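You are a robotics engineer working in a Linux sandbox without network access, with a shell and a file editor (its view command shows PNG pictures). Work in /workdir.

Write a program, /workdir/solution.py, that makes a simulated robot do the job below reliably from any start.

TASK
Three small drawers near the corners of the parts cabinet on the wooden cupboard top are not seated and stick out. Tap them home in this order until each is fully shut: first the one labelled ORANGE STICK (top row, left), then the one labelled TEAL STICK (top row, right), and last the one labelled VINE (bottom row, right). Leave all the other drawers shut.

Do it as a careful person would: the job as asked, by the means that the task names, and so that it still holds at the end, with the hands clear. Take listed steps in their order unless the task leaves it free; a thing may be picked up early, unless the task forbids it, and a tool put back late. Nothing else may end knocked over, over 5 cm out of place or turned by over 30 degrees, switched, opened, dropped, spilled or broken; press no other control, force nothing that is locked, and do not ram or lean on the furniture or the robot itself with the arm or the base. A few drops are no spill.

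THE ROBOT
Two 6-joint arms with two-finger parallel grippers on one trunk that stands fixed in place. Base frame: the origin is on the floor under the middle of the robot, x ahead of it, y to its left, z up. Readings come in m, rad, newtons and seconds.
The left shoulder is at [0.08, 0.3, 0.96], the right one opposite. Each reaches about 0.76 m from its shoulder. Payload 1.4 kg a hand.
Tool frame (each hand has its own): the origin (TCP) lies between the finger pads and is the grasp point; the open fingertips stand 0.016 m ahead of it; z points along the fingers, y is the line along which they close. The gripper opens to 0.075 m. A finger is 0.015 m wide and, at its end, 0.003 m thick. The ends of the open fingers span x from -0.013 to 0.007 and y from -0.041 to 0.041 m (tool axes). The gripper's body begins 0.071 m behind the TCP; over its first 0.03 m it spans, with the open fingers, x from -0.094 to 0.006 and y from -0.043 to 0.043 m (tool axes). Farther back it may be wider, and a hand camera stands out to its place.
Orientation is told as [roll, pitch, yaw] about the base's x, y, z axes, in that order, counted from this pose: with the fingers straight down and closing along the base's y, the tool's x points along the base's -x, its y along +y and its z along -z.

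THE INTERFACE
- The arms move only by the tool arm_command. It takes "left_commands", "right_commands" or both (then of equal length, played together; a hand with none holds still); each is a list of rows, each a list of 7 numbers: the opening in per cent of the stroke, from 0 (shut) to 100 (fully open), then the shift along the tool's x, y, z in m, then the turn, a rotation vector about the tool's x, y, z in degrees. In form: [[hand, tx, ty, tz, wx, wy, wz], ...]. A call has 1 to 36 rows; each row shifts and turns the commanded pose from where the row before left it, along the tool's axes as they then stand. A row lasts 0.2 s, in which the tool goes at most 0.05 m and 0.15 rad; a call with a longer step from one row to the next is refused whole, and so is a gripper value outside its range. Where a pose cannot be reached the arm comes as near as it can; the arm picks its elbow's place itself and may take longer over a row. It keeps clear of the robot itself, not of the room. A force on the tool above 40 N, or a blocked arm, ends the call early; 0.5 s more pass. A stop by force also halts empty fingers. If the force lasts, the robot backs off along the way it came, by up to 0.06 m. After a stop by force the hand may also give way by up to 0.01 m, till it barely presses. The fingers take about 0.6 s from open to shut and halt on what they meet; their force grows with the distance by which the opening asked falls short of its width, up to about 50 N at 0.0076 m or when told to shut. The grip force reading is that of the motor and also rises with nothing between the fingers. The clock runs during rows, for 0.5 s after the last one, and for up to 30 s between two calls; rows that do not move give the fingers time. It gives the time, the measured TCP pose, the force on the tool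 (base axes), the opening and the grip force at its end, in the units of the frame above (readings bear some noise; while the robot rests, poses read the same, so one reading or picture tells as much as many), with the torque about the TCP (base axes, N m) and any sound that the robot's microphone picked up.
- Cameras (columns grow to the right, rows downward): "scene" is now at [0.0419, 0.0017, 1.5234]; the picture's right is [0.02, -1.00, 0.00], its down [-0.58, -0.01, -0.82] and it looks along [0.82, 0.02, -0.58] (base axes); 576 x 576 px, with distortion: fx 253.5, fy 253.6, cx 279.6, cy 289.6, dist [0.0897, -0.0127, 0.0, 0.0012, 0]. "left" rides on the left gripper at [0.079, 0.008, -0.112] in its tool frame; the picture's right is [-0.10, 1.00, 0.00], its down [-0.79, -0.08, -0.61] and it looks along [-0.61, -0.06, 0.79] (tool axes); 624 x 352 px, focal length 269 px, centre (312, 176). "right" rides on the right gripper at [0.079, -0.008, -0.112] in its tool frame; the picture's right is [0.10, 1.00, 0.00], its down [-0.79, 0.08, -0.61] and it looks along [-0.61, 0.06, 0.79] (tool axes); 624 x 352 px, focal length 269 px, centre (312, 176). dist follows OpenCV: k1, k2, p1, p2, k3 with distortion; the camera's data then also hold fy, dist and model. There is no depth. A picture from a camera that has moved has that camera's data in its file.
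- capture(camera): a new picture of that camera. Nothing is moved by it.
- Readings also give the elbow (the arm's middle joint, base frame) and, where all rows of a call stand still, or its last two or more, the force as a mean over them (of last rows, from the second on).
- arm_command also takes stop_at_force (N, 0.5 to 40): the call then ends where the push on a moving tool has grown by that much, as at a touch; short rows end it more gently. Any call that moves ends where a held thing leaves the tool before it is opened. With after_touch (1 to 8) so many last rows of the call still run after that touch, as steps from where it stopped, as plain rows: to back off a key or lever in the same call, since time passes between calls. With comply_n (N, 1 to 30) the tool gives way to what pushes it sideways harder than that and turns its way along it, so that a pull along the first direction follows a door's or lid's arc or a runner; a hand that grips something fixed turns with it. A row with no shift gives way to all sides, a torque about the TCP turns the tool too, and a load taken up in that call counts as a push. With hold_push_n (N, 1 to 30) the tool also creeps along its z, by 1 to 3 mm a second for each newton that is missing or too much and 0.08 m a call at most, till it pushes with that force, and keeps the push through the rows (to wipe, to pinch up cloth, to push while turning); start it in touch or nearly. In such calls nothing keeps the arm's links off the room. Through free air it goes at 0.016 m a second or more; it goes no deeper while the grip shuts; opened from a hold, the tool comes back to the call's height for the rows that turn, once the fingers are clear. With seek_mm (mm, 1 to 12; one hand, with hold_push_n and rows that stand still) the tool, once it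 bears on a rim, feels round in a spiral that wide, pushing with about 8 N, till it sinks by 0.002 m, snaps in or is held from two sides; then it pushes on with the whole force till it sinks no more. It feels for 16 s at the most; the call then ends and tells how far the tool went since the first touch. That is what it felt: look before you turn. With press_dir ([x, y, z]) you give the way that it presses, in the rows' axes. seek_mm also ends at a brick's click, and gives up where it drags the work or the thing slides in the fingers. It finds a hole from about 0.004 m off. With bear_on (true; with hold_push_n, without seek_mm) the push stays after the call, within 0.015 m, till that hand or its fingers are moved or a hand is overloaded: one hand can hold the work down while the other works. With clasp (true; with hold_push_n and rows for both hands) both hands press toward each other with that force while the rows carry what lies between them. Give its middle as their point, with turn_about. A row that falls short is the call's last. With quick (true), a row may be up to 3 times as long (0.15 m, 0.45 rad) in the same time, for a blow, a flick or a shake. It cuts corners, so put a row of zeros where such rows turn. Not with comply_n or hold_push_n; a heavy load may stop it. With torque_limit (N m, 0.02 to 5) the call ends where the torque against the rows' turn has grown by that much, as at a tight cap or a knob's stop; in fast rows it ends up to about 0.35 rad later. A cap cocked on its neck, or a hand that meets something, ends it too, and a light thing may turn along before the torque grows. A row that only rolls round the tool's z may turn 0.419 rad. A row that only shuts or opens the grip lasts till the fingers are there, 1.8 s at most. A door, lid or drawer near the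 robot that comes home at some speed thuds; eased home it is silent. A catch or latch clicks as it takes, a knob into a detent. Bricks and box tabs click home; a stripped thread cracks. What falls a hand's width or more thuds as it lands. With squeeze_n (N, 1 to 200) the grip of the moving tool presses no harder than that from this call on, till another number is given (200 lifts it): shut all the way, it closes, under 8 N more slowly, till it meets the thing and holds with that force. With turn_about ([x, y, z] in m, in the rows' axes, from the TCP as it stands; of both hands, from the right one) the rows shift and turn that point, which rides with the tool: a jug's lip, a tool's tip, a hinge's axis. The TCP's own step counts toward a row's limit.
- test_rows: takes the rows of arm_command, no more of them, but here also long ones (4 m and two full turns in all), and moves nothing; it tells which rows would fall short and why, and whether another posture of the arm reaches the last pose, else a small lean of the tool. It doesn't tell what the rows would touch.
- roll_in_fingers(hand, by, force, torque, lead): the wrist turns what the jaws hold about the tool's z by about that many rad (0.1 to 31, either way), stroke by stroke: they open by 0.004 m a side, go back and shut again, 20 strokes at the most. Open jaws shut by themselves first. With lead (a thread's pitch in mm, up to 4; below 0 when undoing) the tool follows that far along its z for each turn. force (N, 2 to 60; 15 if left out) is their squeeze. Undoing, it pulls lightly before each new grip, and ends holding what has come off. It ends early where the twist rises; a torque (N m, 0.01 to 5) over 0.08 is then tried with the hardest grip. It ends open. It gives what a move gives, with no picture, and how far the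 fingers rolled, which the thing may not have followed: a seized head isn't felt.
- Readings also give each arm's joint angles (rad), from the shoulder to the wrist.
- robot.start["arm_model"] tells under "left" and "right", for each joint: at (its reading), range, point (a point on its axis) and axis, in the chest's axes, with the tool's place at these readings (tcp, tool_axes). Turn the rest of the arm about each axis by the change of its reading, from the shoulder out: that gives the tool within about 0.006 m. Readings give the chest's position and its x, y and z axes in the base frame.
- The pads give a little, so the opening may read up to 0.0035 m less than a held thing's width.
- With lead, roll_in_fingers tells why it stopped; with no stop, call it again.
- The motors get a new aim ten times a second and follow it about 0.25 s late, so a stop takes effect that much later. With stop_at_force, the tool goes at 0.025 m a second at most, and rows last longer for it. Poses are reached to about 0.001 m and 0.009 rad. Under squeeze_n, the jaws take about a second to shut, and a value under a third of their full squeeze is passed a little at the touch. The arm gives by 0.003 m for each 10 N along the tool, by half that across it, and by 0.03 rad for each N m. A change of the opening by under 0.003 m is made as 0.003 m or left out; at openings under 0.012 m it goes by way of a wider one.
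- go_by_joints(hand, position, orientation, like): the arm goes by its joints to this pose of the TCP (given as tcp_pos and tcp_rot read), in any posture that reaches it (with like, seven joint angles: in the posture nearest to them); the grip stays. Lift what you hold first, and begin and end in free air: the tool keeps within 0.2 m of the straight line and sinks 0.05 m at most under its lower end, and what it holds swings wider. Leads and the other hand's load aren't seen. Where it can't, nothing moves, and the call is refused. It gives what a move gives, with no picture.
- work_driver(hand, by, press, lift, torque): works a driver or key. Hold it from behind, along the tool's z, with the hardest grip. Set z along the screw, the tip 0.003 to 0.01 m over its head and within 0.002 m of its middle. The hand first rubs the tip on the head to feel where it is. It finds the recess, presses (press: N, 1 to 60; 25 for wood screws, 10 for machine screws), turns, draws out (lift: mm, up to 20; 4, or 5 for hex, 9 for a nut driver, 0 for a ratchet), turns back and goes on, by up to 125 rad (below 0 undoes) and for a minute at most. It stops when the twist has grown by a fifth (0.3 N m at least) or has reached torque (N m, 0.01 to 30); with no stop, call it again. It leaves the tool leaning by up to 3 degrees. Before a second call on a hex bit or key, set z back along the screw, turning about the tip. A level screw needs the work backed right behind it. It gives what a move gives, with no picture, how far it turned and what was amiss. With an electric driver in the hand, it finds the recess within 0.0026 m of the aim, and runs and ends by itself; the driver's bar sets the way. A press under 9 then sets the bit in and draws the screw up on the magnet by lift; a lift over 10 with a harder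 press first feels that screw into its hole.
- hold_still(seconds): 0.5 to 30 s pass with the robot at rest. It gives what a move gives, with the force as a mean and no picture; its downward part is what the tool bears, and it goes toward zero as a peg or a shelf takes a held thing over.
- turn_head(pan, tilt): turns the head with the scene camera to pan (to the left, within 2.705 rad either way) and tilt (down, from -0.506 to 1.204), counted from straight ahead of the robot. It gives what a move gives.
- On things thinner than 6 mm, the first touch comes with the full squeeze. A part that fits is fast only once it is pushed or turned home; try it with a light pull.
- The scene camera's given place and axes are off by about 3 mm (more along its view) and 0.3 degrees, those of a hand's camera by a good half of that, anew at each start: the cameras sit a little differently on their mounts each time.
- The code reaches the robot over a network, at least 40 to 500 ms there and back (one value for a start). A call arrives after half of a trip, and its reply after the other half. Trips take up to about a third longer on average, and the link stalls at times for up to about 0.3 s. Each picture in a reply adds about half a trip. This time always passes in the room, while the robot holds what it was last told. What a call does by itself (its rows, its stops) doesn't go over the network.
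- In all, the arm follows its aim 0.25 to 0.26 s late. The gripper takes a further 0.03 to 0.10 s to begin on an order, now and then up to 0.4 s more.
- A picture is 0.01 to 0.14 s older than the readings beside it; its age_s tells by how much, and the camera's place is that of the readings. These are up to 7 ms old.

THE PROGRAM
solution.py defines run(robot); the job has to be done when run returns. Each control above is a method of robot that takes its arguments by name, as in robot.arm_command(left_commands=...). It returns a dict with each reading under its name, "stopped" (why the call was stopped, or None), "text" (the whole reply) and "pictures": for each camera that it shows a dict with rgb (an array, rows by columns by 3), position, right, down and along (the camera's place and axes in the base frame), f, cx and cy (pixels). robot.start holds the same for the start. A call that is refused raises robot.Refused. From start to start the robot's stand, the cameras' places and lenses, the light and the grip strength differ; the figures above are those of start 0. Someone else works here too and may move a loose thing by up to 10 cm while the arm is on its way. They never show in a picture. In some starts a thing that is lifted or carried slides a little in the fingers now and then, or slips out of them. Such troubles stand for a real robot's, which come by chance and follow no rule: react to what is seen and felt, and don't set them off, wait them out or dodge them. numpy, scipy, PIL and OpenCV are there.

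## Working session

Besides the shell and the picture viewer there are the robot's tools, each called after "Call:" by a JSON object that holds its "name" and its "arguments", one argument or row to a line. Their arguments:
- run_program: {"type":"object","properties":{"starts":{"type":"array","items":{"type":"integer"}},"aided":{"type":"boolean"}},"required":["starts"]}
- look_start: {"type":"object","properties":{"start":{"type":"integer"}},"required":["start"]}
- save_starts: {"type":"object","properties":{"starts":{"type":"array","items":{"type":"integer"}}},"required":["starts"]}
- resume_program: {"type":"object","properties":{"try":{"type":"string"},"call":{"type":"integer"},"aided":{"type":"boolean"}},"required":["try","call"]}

Start 0 reads:
time: 0.0
left_tcp_pos: [0.3069, 0.3018, 0.8848]
left_tcp_rot: [0.006, -0.009, -0.002]
left_force: [-0.9, 0.1, 1.1]
left_wrist_torque: [-0.01, 0.0, -0.01]
left_opening: 0.0751
left_finger_force: 0.2
left_joint angles: [-0.003, 0.136, 0.0, 2.065, 0.932, 1.576, -0.005]
left_elbow: [0.116, 0.3, 1.2219]
right_tcp_pos: [0.3055, -0.303, 0.8838]
right_tcp_rot: [-0.007, 0.0, -0.002]
right_force: [-0.7, 0.8, -0.2]
right_wrist_torque: [0.01, 0.0, 0.02]
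right_opening: 0.0751
right_finger_force: 0.1
right_joint angles: [-0.007, 0.14, 0.0, 2.066, 0.935, 1.578, -0.005]
right_elbow: [0.1169, -0.2999, 1.2209]
chest position: [-0.0, 0.0, 0.96]
chest axes: [[1.0, 0.0, 0.0], [0.0, 1.0, 0.0], [0.0, 0.0, 1.0]]
head pan, tilt: [0.019, 0.616]
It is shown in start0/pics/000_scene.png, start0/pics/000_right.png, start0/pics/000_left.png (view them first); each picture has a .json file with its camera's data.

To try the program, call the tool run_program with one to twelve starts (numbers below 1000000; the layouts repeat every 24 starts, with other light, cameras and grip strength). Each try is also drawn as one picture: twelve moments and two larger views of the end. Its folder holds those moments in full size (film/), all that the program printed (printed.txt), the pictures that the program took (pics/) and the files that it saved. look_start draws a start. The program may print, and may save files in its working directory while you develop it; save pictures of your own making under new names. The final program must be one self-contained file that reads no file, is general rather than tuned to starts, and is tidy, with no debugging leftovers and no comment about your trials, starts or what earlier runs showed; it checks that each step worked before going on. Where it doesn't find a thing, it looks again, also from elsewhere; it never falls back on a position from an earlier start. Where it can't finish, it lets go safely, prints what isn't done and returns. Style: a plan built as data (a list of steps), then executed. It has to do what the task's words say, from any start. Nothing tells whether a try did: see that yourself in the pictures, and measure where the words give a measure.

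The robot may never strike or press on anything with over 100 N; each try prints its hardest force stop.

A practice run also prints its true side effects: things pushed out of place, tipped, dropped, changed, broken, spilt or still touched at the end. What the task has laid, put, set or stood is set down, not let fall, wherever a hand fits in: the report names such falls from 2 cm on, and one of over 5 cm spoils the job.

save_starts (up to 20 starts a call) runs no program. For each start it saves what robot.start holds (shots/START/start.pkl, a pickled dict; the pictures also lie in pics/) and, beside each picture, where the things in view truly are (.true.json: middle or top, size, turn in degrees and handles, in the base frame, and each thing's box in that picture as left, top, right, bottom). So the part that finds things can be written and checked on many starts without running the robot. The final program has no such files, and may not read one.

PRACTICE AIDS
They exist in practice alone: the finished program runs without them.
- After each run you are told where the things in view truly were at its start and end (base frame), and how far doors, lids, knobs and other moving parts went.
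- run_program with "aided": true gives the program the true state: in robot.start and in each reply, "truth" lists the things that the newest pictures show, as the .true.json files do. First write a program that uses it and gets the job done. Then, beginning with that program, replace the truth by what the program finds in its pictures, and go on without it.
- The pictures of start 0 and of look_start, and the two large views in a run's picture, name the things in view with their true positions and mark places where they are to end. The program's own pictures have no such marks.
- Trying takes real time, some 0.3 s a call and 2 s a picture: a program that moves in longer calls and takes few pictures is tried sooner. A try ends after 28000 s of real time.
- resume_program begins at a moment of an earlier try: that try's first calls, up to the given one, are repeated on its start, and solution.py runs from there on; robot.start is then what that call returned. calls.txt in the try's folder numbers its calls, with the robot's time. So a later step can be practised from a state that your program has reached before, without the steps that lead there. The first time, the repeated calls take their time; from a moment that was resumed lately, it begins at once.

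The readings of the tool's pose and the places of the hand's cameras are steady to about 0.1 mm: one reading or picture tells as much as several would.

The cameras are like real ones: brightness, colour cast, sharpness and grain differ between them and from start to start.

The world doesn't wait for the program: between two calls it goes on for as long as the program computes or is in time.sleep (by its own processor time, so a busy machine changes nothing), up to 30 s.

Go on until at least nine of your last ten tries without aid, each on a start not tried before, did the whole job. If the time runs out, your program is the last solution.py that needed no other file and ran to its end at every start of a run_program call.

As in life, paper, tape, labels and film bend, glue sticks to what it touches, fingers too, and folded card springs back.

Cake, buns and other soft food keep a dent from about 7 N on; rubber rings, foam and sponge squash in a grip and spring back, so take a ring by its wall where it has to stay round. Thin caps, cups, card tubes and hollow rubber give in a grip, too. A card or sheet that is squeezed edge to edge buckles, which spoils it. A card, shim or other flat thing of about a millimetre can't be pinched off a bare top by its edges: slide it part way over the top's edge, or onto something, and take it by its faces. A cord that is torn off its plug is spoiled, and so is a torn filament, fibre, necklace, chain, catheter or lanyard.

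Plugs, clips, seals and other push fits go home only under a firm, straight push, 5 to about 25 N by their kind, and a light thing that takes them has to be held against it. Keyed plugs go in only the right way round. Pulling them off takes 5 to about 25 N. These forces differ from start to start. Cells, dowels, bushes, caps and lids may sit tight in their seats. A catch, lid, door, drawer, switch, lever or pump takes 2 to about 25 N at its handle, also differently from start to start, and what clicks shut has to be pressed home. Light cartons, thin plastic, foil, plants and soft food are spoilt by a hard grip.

```bash
cd /workdir; ls -laR . | head -50; cat start0/pics/*.json
```

```text
.:
total 16
drwxr-xr-x  4 agent agent 4096 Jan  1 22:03 .
drwxr-xr-x 22 root  root  4096 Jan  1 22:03 ..
drwxr-xr-x  2 agent agent 4096 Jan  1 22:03 pics
drwxr-xr-x  3 agent agent 4096 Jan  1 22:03 start0

./pics:
total 8
drwxr-xr-x 2 agent agent 4096 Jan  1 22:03 .
drwxr-xr-x 4 agent agent 4096 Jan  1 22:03 ..

./start0:
total 12
drwxr-xr-x 3 agent agent 4096 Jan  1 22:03 .
drwxr-xr-x 4 agent agent 4096 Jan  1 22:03 ..
drwxr-xr-x 2 agent agent 4096 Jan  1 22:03 pics

./start0/pics:
total 952
drwxr-xr-x 2 agent agent   4096 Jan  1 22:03 .
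drwxr-xr-x 3 agent agent   4096 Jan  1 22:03 ..
-rw-r--r-- 1 agent agent    196 Jan  1  1970 000_left.json
-rw-r--r-- 1 agent agent 272253 Jan  1  1970 000_left.png
-rw-r--r-- 1 agent agent    199 Jan  1  1970 000_right.json
-rw-r--r-- 1 agent agent 265542 Jan  1  1970 000_right.png
-rw-r--r-- 1 agent agent    273 Jan  1  1970 000_scene.json
-rw-r--r-- 1 agent agent 411399 Jan  1  1970 000_scene.png
{"position": [0.2268, 0.309, 0.9972], "right": [0.099, 0.9951, 0.0059], "down": [0.782, -0.0814, 0.6179], "along": [0.6154, -0.0565, -0.7862], "f": 268.8, "cx": 312.0, "cy": 176.0, "age_s": 0.022}{"position": [0.2263, -0.3093, 0.9964], "right": [-0.0965, 0.9953, -0.0073], "down": [0.7873, 0.0808, 0.6112], "along": [0.6089, 0.0533, -0.7914], "f": 268.8, "cx": 312.0, "cy": 176.0, "age_s": 0.05}{"position": [0.0419, 0.0017, 1.5234], "right": [0.0187, -0.9998, 0.0], "down": [-0.5776, -0.0108, -0.8163], "along": [0.8161, 0.0153, -0.5777], "f": 253.5, "cx": 279.6, "cy": 289.6, "fy": 253.6, "dist": [0.0897, -0.0127, 0.0, 0.0012, 0], "model": "radial", "age_s": 0.037}
```

View /workdir/start0/pics/000_scene.png

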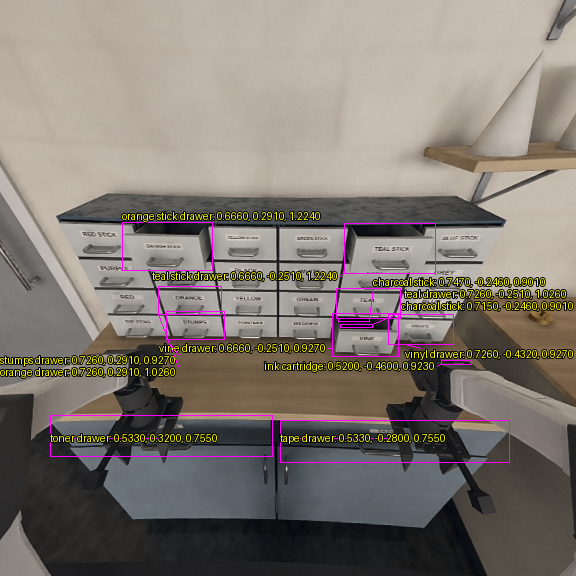

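View /workdir/start0/pics/000_right.png

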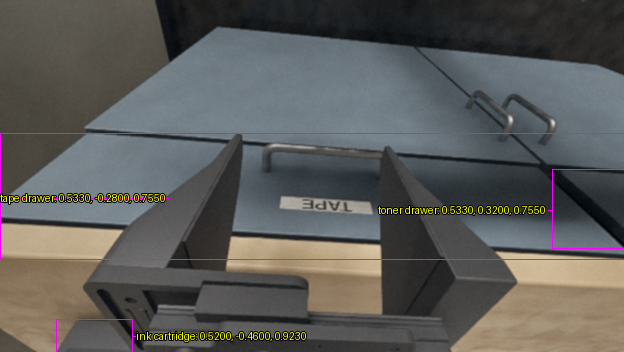

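View /workdir/start0/pics/000_left.png

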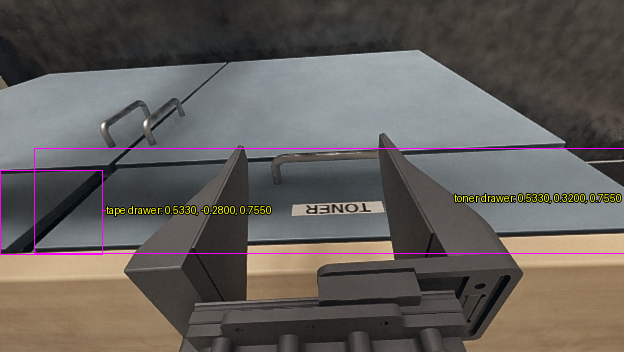

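Call:
{"name": "save_starts", "arguments": {
  "starts": [0,1,2,3,4,5,6,7,8,9,10,11,12,13,14,15,16,17,18,19]
}}

```text
shots/0: start.pkl, pics/000_scene.true.json, pics/000_right.true.json, pics/000_left.true.json
shots/1: start.pkl, pics/000_scene.true.json, pics/000_right.true.json, pics/000_left.true.json
shots/2: start.pkl, pics/000_scene.true.json, pics/000_right.true.json, pics/000_left.true.json
shots/3: start.pkl, pics/000_scene.true.json, pics/000_right.true.json, pics/000_left.true.json
shots/4: start.pkl, pics/000_scene.true.json, pics/000_right.true.json, pics/000_left.true.json
shots/5: start.pkl, pics/000_scene.true.json, pics/000_right.true.json, pics/000_left.true.json
shots/6: start.pkl, pics/000_scene.true.json, pics/000_right.true.json, pics/000_left.true.json
shots/7: start.pkl, pics/000_scene.true.json, pics/000_right.true.json, pics/000_left.true.json
shots/8: start.pkl, pics/000_scene.true.json, pics/000_right.true.json, pics/000_left.true.json
shots/9: start.pkl, pics/000_scene.true.json, pics/000_right.true.json, pics/000_left.true.json
shots/10: start.pkl, pics/000_scene.true.json, pics/000_right.true.json, pics/000_left.true.json
shots/11: start.pkl, pics/000_scene.true.json, pics/000_right.true.json, pics/000_left.true.json
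shots/12: start.pkl, pics/000_scene.true.json, pics/000_right.true.json, pics/000_left.true.json
shots/13: start.pkl, pics/000_scene.true.json, pics/000_right.true.json, pics/000_left.true.json
shots/14: start.pkl, pics/000_scene.true.json, pics/000_right.true.json, pics/000_left.true.json
shots/15: start.pkl, pics/000_scene.true.json, pics/000_right.true.json, pics/000_left.true.json
shots/16: start.pkl, pics/000_scene.true.json, pics/000_right.true.json, pics/000_left.true.json
shots/17: start.pkl, pics/000_scene.true.json, pics/000_right.true.json, pics/000_left.true.json
shots/18: start.pkl, pics/000_scene.true.json, pics/000_right.true.json, pics/000_left.true.json
shots/19: start.pkl, pics/000_scene.true.json, pics/000_right.true.json, pics/000_left.true.json
```

```bash
cd /workdir; ls shots shots/0 shots/0/*; nproc; python -c "import cv2,scipy,sys;print(cv2.__version__,scipy.__version__,sys.version)"
```

```text
shots/0/start.pkl

shots:
0
1
10
11
12
13
14
15
16
17
18
19
2
3
4
5
6
7
8
9

shots/0:
pics
start.pkl

shots/0/pics:
000_left.json
000_left.png
000_left.true.json
000_right.json
000_right.png
000_right.true.json
000_scene.json
000_scene.png
000_scene.true.json
2
4.12.0 1.16.1 3.13.15 (main, Aug  5 2026, 12:25:43) [GCC 15.3.0]
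```

```bash
cd /workdir; cat shots/0/pics/000_scene.true.json; echo; python -c "
import pickle
s=pickle.load(open('shots/0/start.pkl','rb'))
for k,v in s.items():
    if k=='pictures':
        for c,p in v.items(): print(c,{a:(b if a!='rgb' else b.shape) for a,b in p.items()})
    else: print(k,':',v)
"
python -c "
import cv2,numpy as np
ims=[cv2.imread(f'shots/{i}/pics/000_scene.png') for i in range(20)]
for j in range(0,20,6):
    g=ims[j:j+6]
    while len(g)<6: g.append(np.zeros_like(ims[0]))
    cv2.imwrite(f'pics/m{j}.png',np.vstack([np.hstack(g[:3]),np.hstack(g[3:])]))
"
```

```text
{"time_s": 0.0, "things": [{"name": "orange stick drawer", "centre": [0.666, 0.291, 1.224], "handles": [[0.572, 0.291, 1.22]], "moves": "slides", "axis": [-1.0, 0.0, 0.0], "now": 0.06, "shut_open": [0.0, 0.15], "box": [122, 222, 212, 270]}, {"name": "teal stick drawer", "centre": [0.666, -0.251, 1.224], "handles": [[0.572, -0.251, 1.22]], "moves": "slides", "axis": [-1.0, 0.0, 0.0], "now": 0.06, "shut_open": [0.0, 0.15], "box": [344, 223, 435, 273]}, {"name": "vine drawer", "centre": [0.666, -0.251, 0.927], "handles": [[0.572, -0.251, 0.923]], "moves": "slides", "axis": [-1.0, 0.0, 0.0], "now": 0.06, "shut_open": [0.0, 0.15], "box": [332, 313, 398, 356]}, {"name": "toner drawer", "centre": [0.533, 0.32, 0.755], "handles": [[0.382, 0.32, 0.754]], "moves": "slides", "axis": [-1.0, 0.0, 0.0], "now": 0.0, "shut_open": [0.0, 0.27], "box": [50, 415, 272, 456]}, {"name": "tape drawer", "centre": [0.533, -0.28, 0.755], "handles": [[0.382, -0.28, 0.754]], "moves": "slides", "axis": [-1.0, 0.0, 0.0], "now": 0.0, "shut_open": [0.0, 0.27], "box": [280, 420, 509, 462]}, {"name": "ink cartridge", "centre": [0.52, -0.46, 0.923], "size": [0.09, 0.036, 0.086], "yaw": -90.0, "tilt": 0, "foot_top_z": [0.88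, 0.966], "box": [441, 360, 471, 364]}, {"name": "charcoal stick", "centre": [0.715, -0.246, 0.901], "size": [0.12, 0.01, 0.008], "yaw": -91.0, "tilt": 0, "foot_top_z": [0.897, 0.905], "box": [340, 324, 372, 327]}, {"name": "stumps drawer", "centre": [0.726, 0.291, 0.927], "handles": [[0.632, 0.291, 0.923]], "moves": "slides", "axis": [-1.0, 0.0, 0.0], "now": 0.0, "shut_open": [0.0, 0.15], "box": [166, 311, 224, 339]}, {"name": "orange drawer", "centre": [0.726, 0.291, 1.026], "handles": [[0.632, 0.291, 1.022]], "moves": "slides", "axis": [-1.0, 0.0, 0.0], "now": 0.0, "shut_open": [0.0, 0.15], "box": [158, 286, 221, 314]}, {"name": "vinyl drawer", "centre": [0.726, -0.432, 0.927], "handles": [[0.632, -0.432, 0.923]], "moves": "slides", "axis": [-1.0, 0.0, 0.0], "now": 0.0, "shut_open": [0.0, 0.15], "box": [388, 314, 453, 344]}, {"name": "charcoal stick", "centre": [0.747, -0.246, 0.901], "size": [0.12, 0.01, 0.008], "yaw": -91.0, "tilt": 0, "foot_top_z": [0.897, 0.905], "box": [338, 318, 369, 321]}, {"name": "teal drawer", "centre": [0.726, -0.251, 1.026], "handles": [[0.632, -0.251, 1.022]], "moves": "slides", "axis": [-1.0, 0.0, 0.0], "now": 0.0, "shut_open": [0.0, 0.15], "box": [336, 288, 400, 318]}]}
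stopped : None
text : time: 0.0
left_tcp_pos: [0.3069, 0.3018, 0.8848]
left_tcp_rot: [0.006, -0.009, -0.002]
left_force: [-0.9, 0.1, 1.1]
left_wrist_torque: [-0.01, 0.0, -0.01]
left_opening: 0.0751
left_finger_force: 0.2
left_joint angles: [-0.003, 0.136, 0.0, 2.065, 0.932, 1.576, -0.005]
left_elbow: [0.116, 0.3, 1.2219]
right_tcp_pos: [0.3055, -0.303, 0.8838]
right_tcp_rot: [-0.007, 0.0, -0.002]
right_force: [-0.7, 0.8, -0.2]
right_wrist_torque: [0.01, 0.0, 0.02]
right_opening: 0.0751
right_finger_force: 0.1
right_joint angles: [-0.007, 0.14, 0.0, 2.066, 0.935, 1.578, -0.005]
right_elbow: [0.1169, -0.2999, 1.2209]
chest position: [-0.0, 0.0, 0.96]
chest axes: [[1.0, 0.0, 0.0], [0.0, 1.0, 0.0], [0.0, 0.0, 1.0]]
head pan, tilt: [0.019, 0.616]
time : 0.0
left_tcp_pos : [0.3069, 0.3018, 0.8848]
left_tcp_rot : [0.006, -0.009, -0.002]
left_force : [-0.9, 0.1, 1.1]
left_wrist_torque : [-0.01, 0.0, -0.01]
left_opening : 0.0751
left_finger_force : 0.2
left_joint angles : [-0.003, 0.136, 0.0, 2.065, 0.932, 1.576, -0.005]
left_elbow : [0.116, 0.3, 1.2219]
right_tcp_pos : [0.3055, -0.303, 0.8838]
right_tcp_rot : [-0.007, 0.0, -0.002]
right_force : [-0.7, 0.8, -0.2]
right_wrist_torque : [0.01, 0.0, 0.02]
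right_opening : 0.0751
right_finger_force : 0.1
right_joint angles : [-0.007, 0.14, 0.0, 2.066, 0.935, 1.578, -0.005]
right_elbow : [0.1169, -0.2999, 1.2209]
chest position : [-0.0, 0.0, 0.96]
chest axes : [[1.0, 0.0, 0.0], [0.0, 1.0, 0.0], [0.0, 0.0, 1.0]]
head pan, tilt : [0.019, 0.616]
scene {'position': array([0.0419, 0.0017, 1.5234]), 'right': array([ 0.0187, -0.9998,  0.    ]), 'down': array([-0.5776, -0.0108, -0.8163]), 'along': array([ 0.8161,  0.0153, -0.5777]), 'f': 253.5, 'cx': 279.6, 'cy': 289.6, 'fy': 253.6, 'dist': array([ 0.0897, -0.0127,  0.    ,  0.0012,  0.    ]), 'model': 'radial', 'age_s': 0.037, 'rgb': (576, 576, 3)}
right {'position': array([ 0.2263, -0.3093,  0.9964]), 'right': array([-0.0965,  0.9953, -0.0073]), 'down': array([0.7873, 0.0808, 0.6112]), 'along': array([ 0.6089,  0.0533, -0.7914]), 'f': 268.8, 'cx': 312.0, 'cy': 176.0, 'age_s': 0.05, 'rgb': (352, 624, 3)}
left {'position': array([0.2268, 0.309 , 0.9972]), 'right': array([0.099 , 0.9951, 0.0059]), 'down': array([ 0.782 , -0.0814,  0.6179]), 'along': array([ 0.6154, -0.0565, -0.7862]), 'f': 268.8, 'cx': 312.0, 'cy': 176.0, 'age_s': 0.022, 'rgb': (352, 624, 3)}
arm_model : {'left': {'at': [-0.00262, 0.13666, 0.0, 2.06507, 0.93166, 1.57603, -0.00436], 'range': [[-2.58309, 3.01942], [-1.53589, 2.05949], [0.0, 0.0], [0.03491, 3.05433], [-1.53589, 1.53589], [0.03491, 3.10669], [-2.05949, 2.05949]], 'point': [[0.06, 0.3, -0.0409], [0.08, 0.3, 0.0], [0.08, 0.3, 0.0], [0.116, 0.3001, 0.2615], [0.3492, 0.3008, 0.1655], [0.3893, 0.3009, 0.0918], [0.3501, 0.301, 0.0562]], 'axis': [[0.0, 0.0, -1.0], [-0.0027, 1.0, 0.0], [0.0, 0.0, 0.0], [-0.0027, 1.0, 0.0], [-0.0027, 1.0, 0.0], [1.0, 0.0027, 0.0081], [-0.0081, -0.0053, 1.0]], 'slides': [False, False, False, False, False, False, False], 'tcp': [0.3071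, 0.3017, -0.0752], 'tool_axes': [[-1.0, 0.0017, -0.0081], [0.0017, 1.0, 0.0053], [0.0081, 0.0053, -1.0]]}, 'right': {'at': [-0.00628, 0.13998, 0.0, 2.06682, 0.93497, 1.5783, -0.00506], 'range': [[-2.58309, 3.01942], [-1.53589, 2.05949], [0.0, 0.0], [0.03491, 3.05433], [-1.53589, 1.53589], [0.03491, 3.10669], [-2.05949, 2.05949]], 'point': [[0.06, -0.3, -0.0409], [0.08, -0.3001, 0.0], [0.08, -0.3001, 0.0], [0.1168, -0.3003, 0.2614], [0.3496, -0.3018, 0.1642], [0.3891, -0.3021, 0.0902], [0.3495, -0.3021, 0.0549]], 'axis': [[0.0, 0.0, 1.0], [0.0063, 1.0, 0.0], [0.0, 0.0, 0.0], [0.0063, 1.0, 0.0], [0.0063, 1.0, 0.0], [-1.0, 0.0063, 0.0], [-0.0001, -0.0074, -1.0]], 'slides': [False, False, False, False, False, False, False], 'tcp': [0.3055, -0.303, -0.0761], 'tool_axes': [[-1.0, 0.0012, 0.0001], [0.0012, 1.0, -0.0074], [-0.0001, -0.0074, -1.0]]}}
```

View /workdir/pics/m0.png

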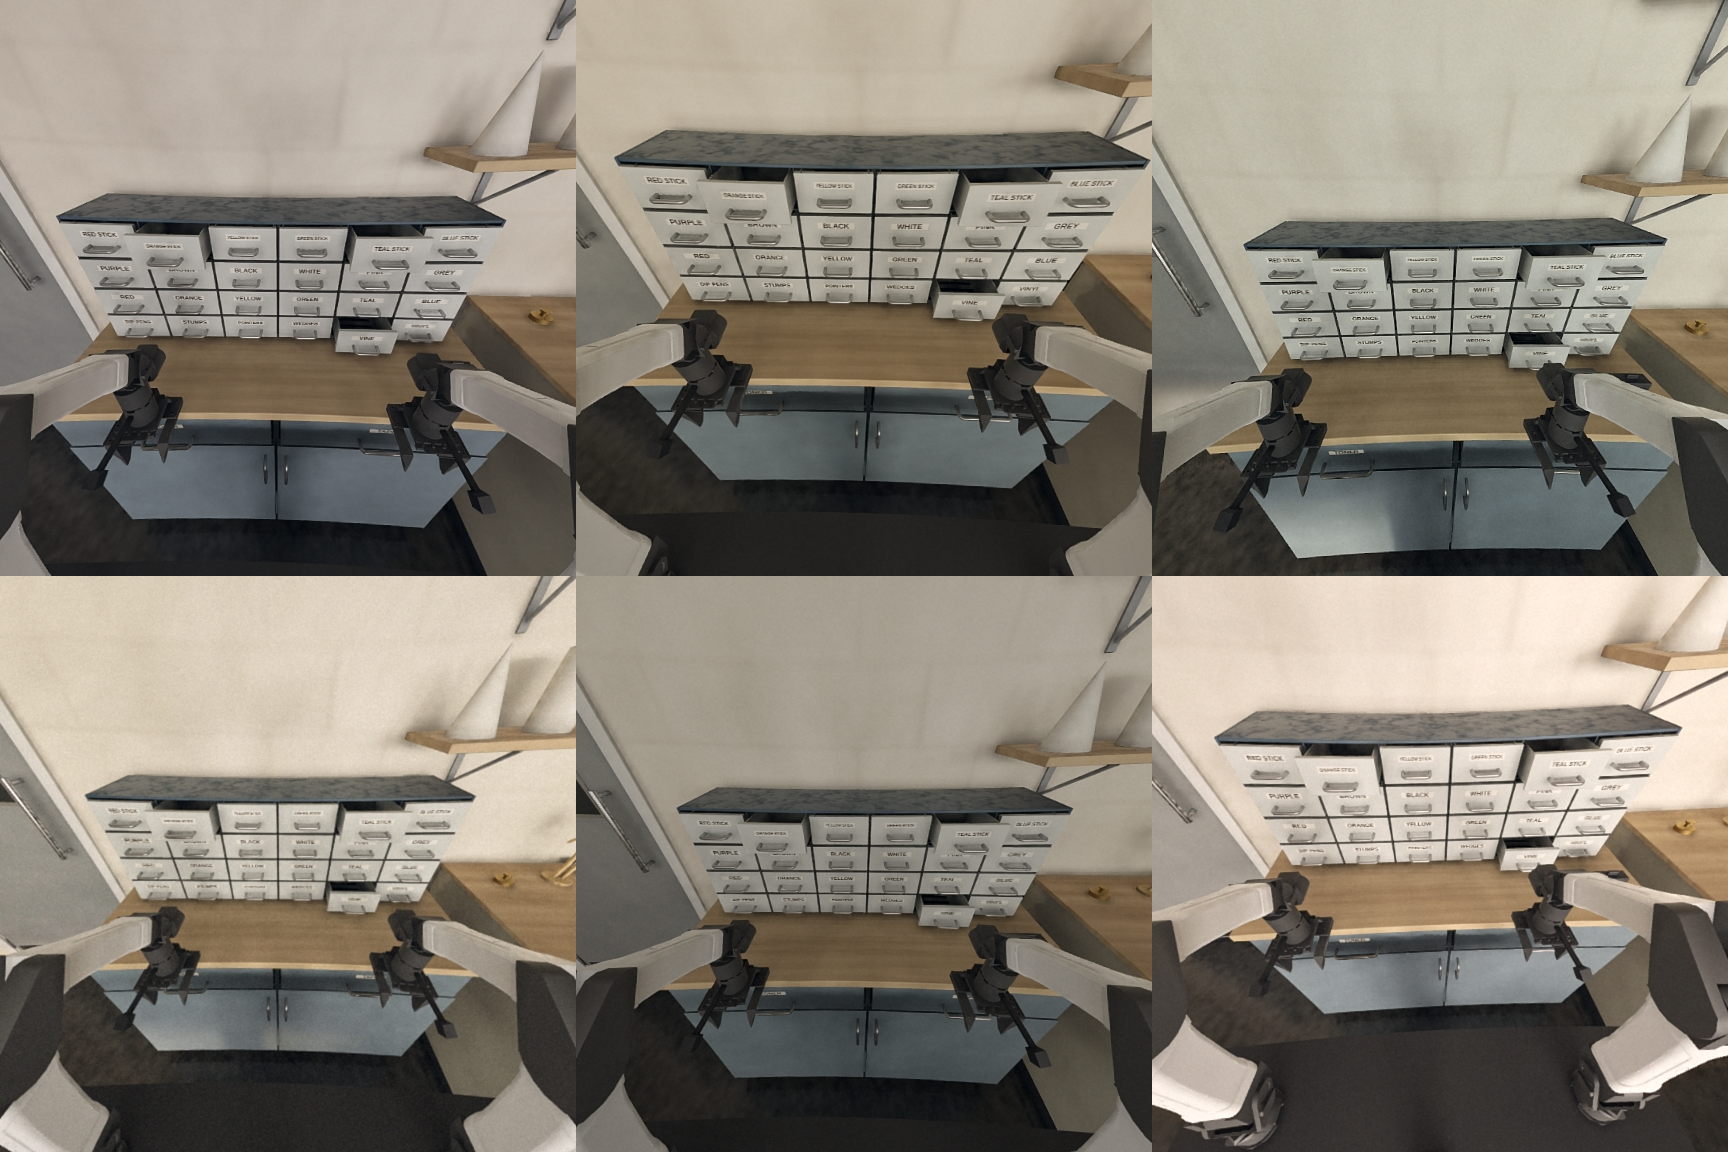

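View /workdir/pics/m6.png

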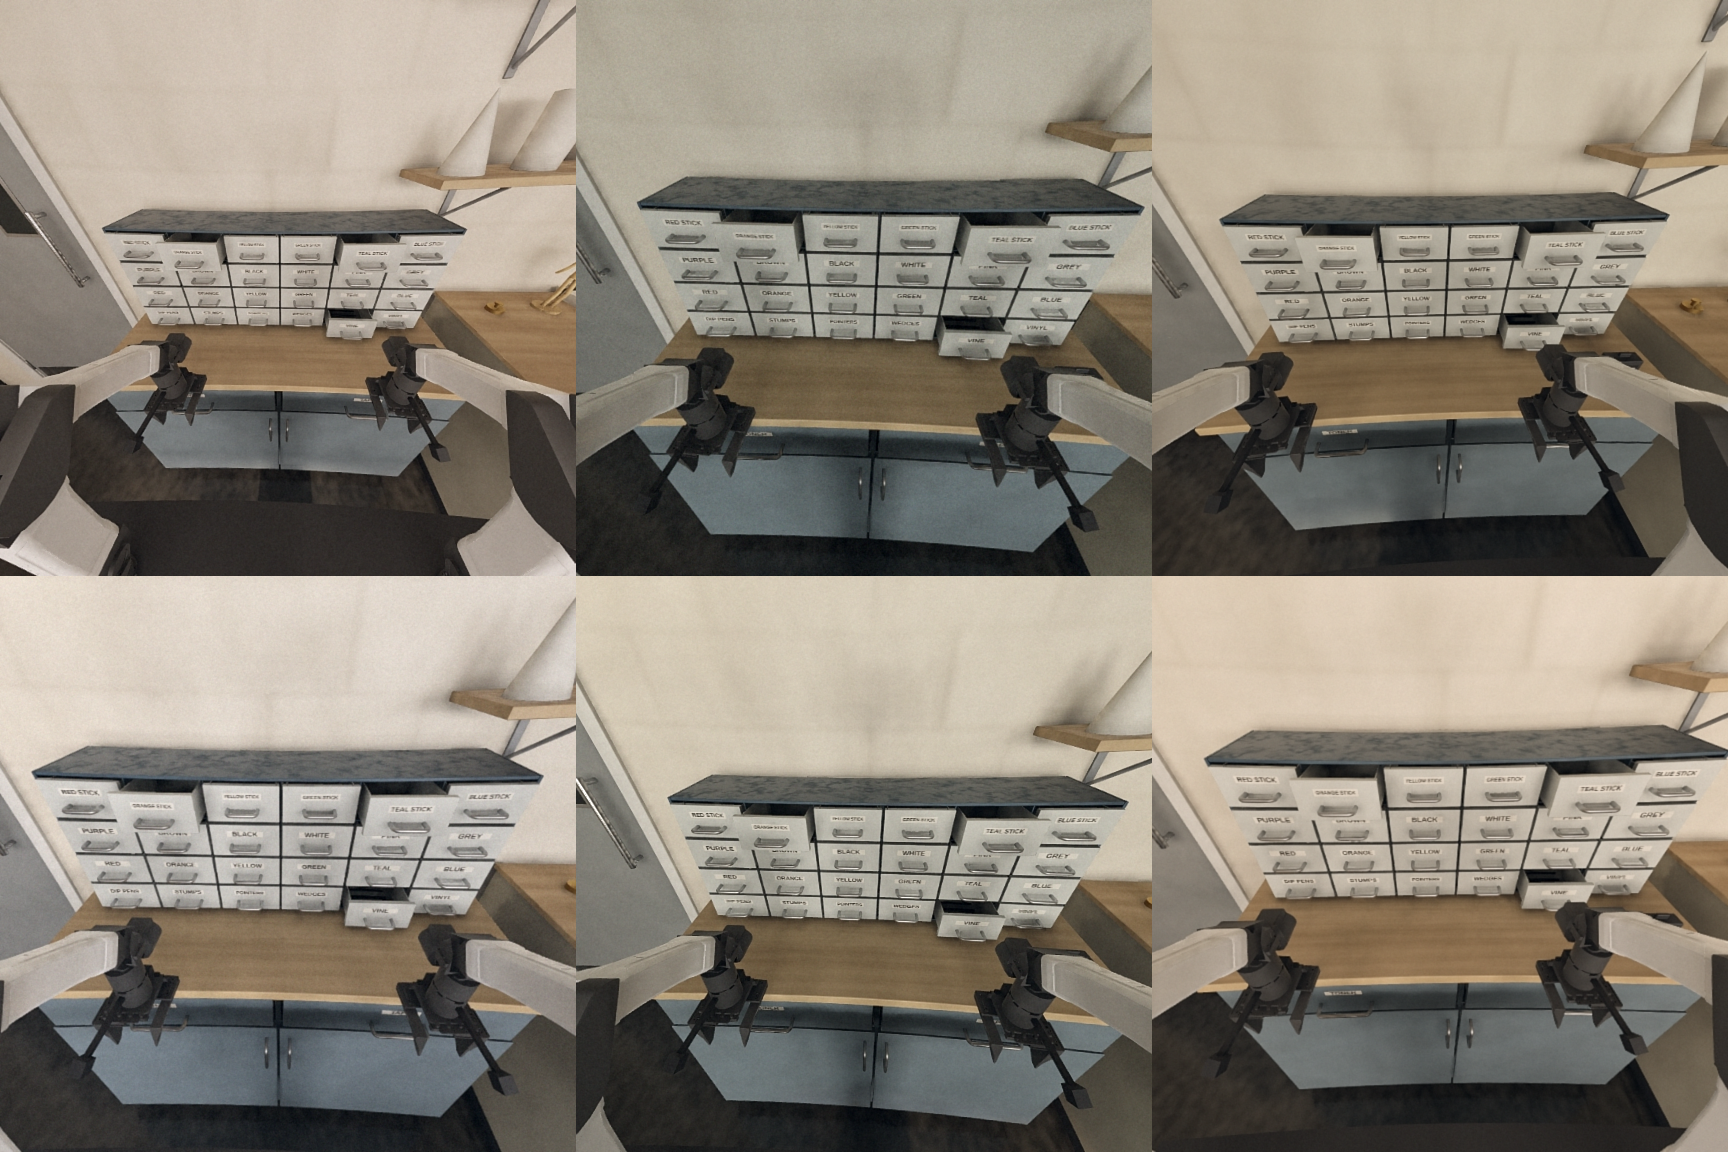

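```bash
cd /workdir; python -c "
import json,pickle,numpy as np
for i in range(20):
    t=json.load(open(f'shots/{i}/pics/000_scene.true.json'))['things']
    s=pickle.load(open(f'shots/{i}/start.pkl','rb'))
    d={x['name']:x for x in t}
    p=s['pictures']['scene']
    print(i,[(d[n]['handles'][0],d[n]['now']) for n in ['orange stick drawer','teal stick drawer','vine drawer']],d['vine drawer']['axis'],d.get('ink cartridge',{}).get('centre'))
    print('    ',p['position'],p['f'],p['dist'],s['head pan, tilt'],s['left_tcp_pos'],s['right_tcp_pos'],s['chest position'], sorted(set(d)-{'orange stick drawer','teal stick drawer','vine drawer','toner drawer','tape drawer','ink cartridge','charcoal stick','stumps drawer','orange drawer','vinyl drawer','teal drawer'}))
"
python -c "
import cv2,numpy as np
im=cv2.imread('shots/1/pics/000_scene.png')[110:400,20:576]
cv2.imwrite('pics/z1.png',cv2.resize(im,None,fx=3,fy=3,interpolation=cv2.INTER_CUBIC))
ims=[cv2.imread(f'shots/{i}/pics/000_scene.png') for i in range(12,20)]
cv2.imwrite('pics/m12.png',np.vstack([np.hstack([i[100:450] for i in ims[:3]]),np.hstack([i[100:450] for i in ims[3:6]]),np.hstack([i[100:450] for i in ims[5:8]])]))
"
```

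```text
0 [([0.572, 0.291, 1.22], 0.06), ([0.572, -0.251, 1.22], 0.06), ([0.572, -0.251, 0.923], 0.06)] [-1.0, 0.0, 0.0] [0.52, -0.46, 0.923]
     [0.0419 0.0017 1.5234] 253.5 [ 0.0897 -0.0127  0.      0.0012  0.    ] [0.019, 0.616] [0.3069, 0.3018, 0.8848] [0.3055, -0.303, 0.8838] [-0.0, 0.0, 0.96] []
1 [([0.572, 0.241, 1.22], 0.06), ([0.572, -0.301, 1.22], 0.06), ([0.572, -0.301, 0.923], 0.06)] [-1.0, 0.0, 0.0] [0.52, -0.51, 0.923]
     [0.0373 0.0016 1.5126] 285.7 [ 0.0897 -0.0127  0.      0.0012  0.    ] [0.019, 0.742] [0.3057, 0.3, 0.8851] [0.3061, -0.3024, 0.8841] [-0.0001, -0.0, 0.9599] ['dip pens drawer']
2 [([0.572, 0.191, 1.22], 0.06), ([0.572, -0.351, 1.22], 0.06), ([0.572, -0.351, 0.923], 0.06)] [-1.0, 0.0, 0.0] [0.52, -0.56, 0.923]
     [ 0.0438 -0.0026  1.5293] 245.2 [ 0.0897 -0.0127  0.      0.0012  0.    ] [-0.028, 0.55] [0.3074, 0.3021, 0.8857] [0.3081, -0.2975, 0.8847] [0.0, 0.0002, 0.96] ['dip pens drawer', 'red drawer', 'wedges drawer']
3 [([0.572, 0.291, 1.22], 0.06), ([0.572, -0.251, 1.22], 0.06), ([0.572, -0.251, 0.923], 0.06)] [-1.0, 0.0, 0.0] [0.52, -0.46, 0.923]
     [0.0413 0.0016 1.5217] 218.3 [ 0.0897 -0.0127  0.      0.0012  0.    ] [0.017, 0.635] [0.3063, 0.2978, 0.8852] [0.3063, -0.2987, 0.8843] [0.0001, 0.0001, 0.9598] []
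4 [([0.572, 0.241, 1.22], 0.06), ([0.572, -0.301, 1.22], 0.06), ([0.572, -0.301, 0.923], 0.06)] [-1.0, 0.0, 0.0] [0.52, -0.51, 0.923]
     [4.2600e-02 9.0000e-04 1.5255e+00] 223.6 [ 0.0897 -0.0127  0.      0.0012  0.    ] [0.01, 0.592] [0.3076, 0.3022, 0.8855] [0.3058, -0.3028, 0.884] [-0.0002, -0.0001, 0.96] ['dip pens drawer']
5 [([0.572, 0.191, 1.22], 0.06), ([0.572, -0.351, 1.22], 0.06), ([0.572, -0.351, 0.923], 0.06)] [-1.0, 0.0, 0.0] [0.52, -0.56, 0.923]
     [ 0.035  -0.0033  1.5086] 241.8 [ 0.0897 -0.0127  0.      0.0012  0.    ] [-0.04, 0.791] [0.3063, 0.3025, 0.8842] [0.3056, -0.2989, 0.8839] [0.0001, 0.0001, 0.96] ['dip pens drawer', 'red drawer', 'wedges drawer']
6 [([0.572, 0.291, 1.22], 0.06), ([0.572, -0.251, 1.22], 0.06), ([0.572, -0.251, 0.923], 0.06)] [-1.0, 0.0, 0.0] [0.52, -0.46, 0.923]
     [0.0415 0.0025 1.5225] 205.7 [ 0.0897 -0.0127  0.      0.0012  0.    ] [0.028, 0.627] [0.3054, 0.2979, 0.8846] [0.3063, -0.2984, 0.8842] [0.0001, -0.0001, 0.96] []
7 [([0.572, 0.241, 1.22], 0.06), ([0.572, -0.301, 1.22], 0.06), ([0.572, -0.301, 0.923], 0.06)] [-1.0, 0.0, 0.0] [0.52, -0.51, 0.923]
     [0.0415 0.0034 1.5225] 287.2 [ 0.0897 -0.0127  0.      0.0012  0.    ] [0.038, 0.627] [0.3018, 0.3007, 0.8882] [0.3051, -0.3027, 0.8836] [0.0, 0.0001, 0.9601] ['dip pens drawer']
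8 [([0.572, 0.191, 1.22], 0.06), ([0.572, -0.351, 1.22], 0.06), ([0.572, -0.351, 0.923], 0.06)] [-1.0, 0.0, 0.0] [0.52, -0.56, 0.923]
     [ 0.042  -0.0038  1.5237] 254.4 [ 0.0897 -0.0127  0.      0.0012  0.    ] [-0.044, 0.613] [0.3067, 0.3009, 0.8856] [0.306, -0.2982, 0.8845] [-0.0, -0.0001, 0.96] ['dip pens drawer', 'red drawer', 'wedges drawer']
9 [([0.572, 0.291, 1.22], 0.06), ([0.572, -0.251, 1.22], 0.06), ([0.572, -0.251, 0.923], 0.06)] [-1.0, 0.0, 0.0] [0.52, -0.46, 0.923]
     [0.0412 0.0025 1.5215] 284.5 [ 0.0897 -0.0127  0.      0.0012  0.    ] [0.03, 0.637] [0.3064, 0.2981, 0.8853] [0.3064, -0.2982, 0.8843] [0.0001, 0.0001, 0.9599] []
10 [([0.572, 0.241, 1.22], 0.06), ([0.572, -0.301, 1.22], 0.06), ([0.572, -0.301, 0.923], 0.06)] [-1.0, 0.0, 0.0] [0.52, -0.51, 0.923]
     [0.0423 0.0045 1.5249] 255.8 [ 0.0897 -0.0127  0.      0.0012  0.    ] [0.052, 0.599] [0.3067, 0.3025, 0.8849] [0.3066, -0.3029, 0.8842] [0.0001, 0.0002, 0.9601] ['dip pens drawer']
11 [([0.572, 0.191, 1.22], 0.06), ([0.572, -0.351, 1.22], 0.06), ([0.572, -0.351, 0.923], 0.06)] [-1.0, 0.0, 0.0] [0.52, -0.56, 0.923]
     [ 3.9400e-02 -1.4000e-03  1.5171e+00] 285.0 [ 0.0897 -0.0127  0.      0.0012  0.    ] [-0.016, 0.688] [0.3028, 0.3024, 0.8915] [0.3075, -0.2974, 0.8844] [-0.0001, -0.0, 0.9599] ['dip pens drawer', 'red drawer', 'wedges drawer']
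12 [([0.572, 0.241, 1.22], 0.06), ([0.572, -0.301, 1.22], 0.06), ([0.572, -0.301, 0.923], 0.06)] [-1.0, 0.0, 0.0] [0.52, -0.51, 0.923]
     [0.0421 0.0018 1.5242] 240.0 [ 0.0897 -0.0127  0.      0.0012  0.    ] [0.019, 0.607] [0.3061, 0.3024, 0.8849] [0.3065, -0.2999, 0.8842] [0.0, -0.0001, 0.9599] ['dip pens drawer']
13 [([0.572, 0.191, 1.22], 0.06), ([0.572, -0.351, 1.22], 0.06), ([0.572, -0.351, 0.923], 0.06)] [-1.0, 0.0, 0.0] [0.52, -0.56, 0.923]
     [ 0.0382 -0.003   1.5147] 283.2 [ 0.0897 -0.0127  0.      0.0012  0.    ] [-0.035, 0.717] [0.3063, 0.3015, 0.8844] [0.3066, -0.3027, 0.8841] [-0.0, 0.0001, 0.9599] ['dip pens drawer', 'red drawer', 'wedges drawer']
14 [([0.572, 0.241, 1.22], 0.06), ([0.572, -0.301, 1.22], 0.06), ([0.572, -0.301, 0.923], 0.06)] [-1.0, 0.0, 0.0] [0.52, -0.51, 0.923]
     [0.0417 0.0032 1.5231] 245.6 [ 0.0897 -0.0127  0.      0.0012  0.    ] [0.037, 0.62] [0.3057, 0.3019, 0.8843] [0.3067, -0.2989, 0.8841] [-0.0, -0.0, 0.9598] ['dip pens drawer']
15 [([0.572, 0.191, 1.22], 0.06), ([0.572, -0.351, 1.22], 0.06), ([0.572, -0.351, 0.923], 0.06)] [-1.0, 0.0, 0.0] [0.52, -0.56, 0.923]
     [ 0.0369 -0.0027  1.5119] 227.7 [ 0.0897 -0.0127  0.      0.0012  0.    ] [-0.033, 0.75] [0.3078, 0.3028, 0.8849] [0.3054, -0.2988, 0.8845] [0.0, 0.0, 0.9601] ['dip pens drawer', 'red drawer', 'wedges drawer']
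16 [([0.572, 0.241, 1.22], 0.06), ([0.572, -0.301, 1.22], 0.06), ([0.572, -0.301, 0.923], 0.06)] [-1.0, 0.0, 0.0] [0.52, -0.51, 0.923]
     [0.039  0.0022 1.5164] 254.5 [ 0.0897 -0.0127  0.      0.0012  0.    ] [0.026, 0.696] [0.3069, 0.3025, 0.8848] [0.3058, -0.3025, 0.8841] [-0.0001, 0.0001, 0.9598] ['dip pens drawer']
17 [([0.572, 0.191, 1.22], 0.06), ([0.572, -0.351, 1.22], 0.06), ([0.572, -0.351, 0.923], 0.06)] [-1.0, 0.0, 0.0] [0.52, -0.56, 0.923]
     [ 3.8900e-02 -1.4000e-03  1.5161e+00] 253.9 [ 0.0897 -0.0127  0.      0.0012  0.    ] [-0.017, 0.702] [0.3061, 0.3026, 0.8847] [0.3059, -0.2979, 0.8844] [0.0002, 0.0001, 0.96] ['dip pens drawer', 'red drawer', 'wedges drawer']
18 [([0.572, 0.241, 1.22], 0.06), ([0.572, -0.301, 1.22], 0.06), ([0.572, -0.301, 0.923], 0.06)] [-1.0, 0.0, 0.0] [0.52, -0.51, 0.923]
     [0.0421 0.0016 1.5239] 255.9 [ 0.0897 -0.0127  0.      0.0012  0.    ] [0.017, 0.611] [0.3026, 0.2999, 0.8885] [0.3028, -0.3009, 0.884] [0.0002, -0.0002, 0.96] ['dip pens drawer']
19 [([0.572, 0.191, 1.22], 0.06), ([0.572, -0.351, 1.22], 0.06), ([0.572, -0.351, 0.923], 0.06)] [-1.0, 0.0, 0.0] [0.52, -0.56, 0.923]
     [ 0.0361 -0.002   1.5106] 207.6 [ 0.0897 -0.0127  0.      0.0012  0.    ] [-0.024, 0.766] [0.3034, 0.3001, 0.8901] [0.3067, -0.3015, 0.884] [-0.0001, -0.0001, 0.9599] ['dip pens drawer', 'wedges drawer']
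```

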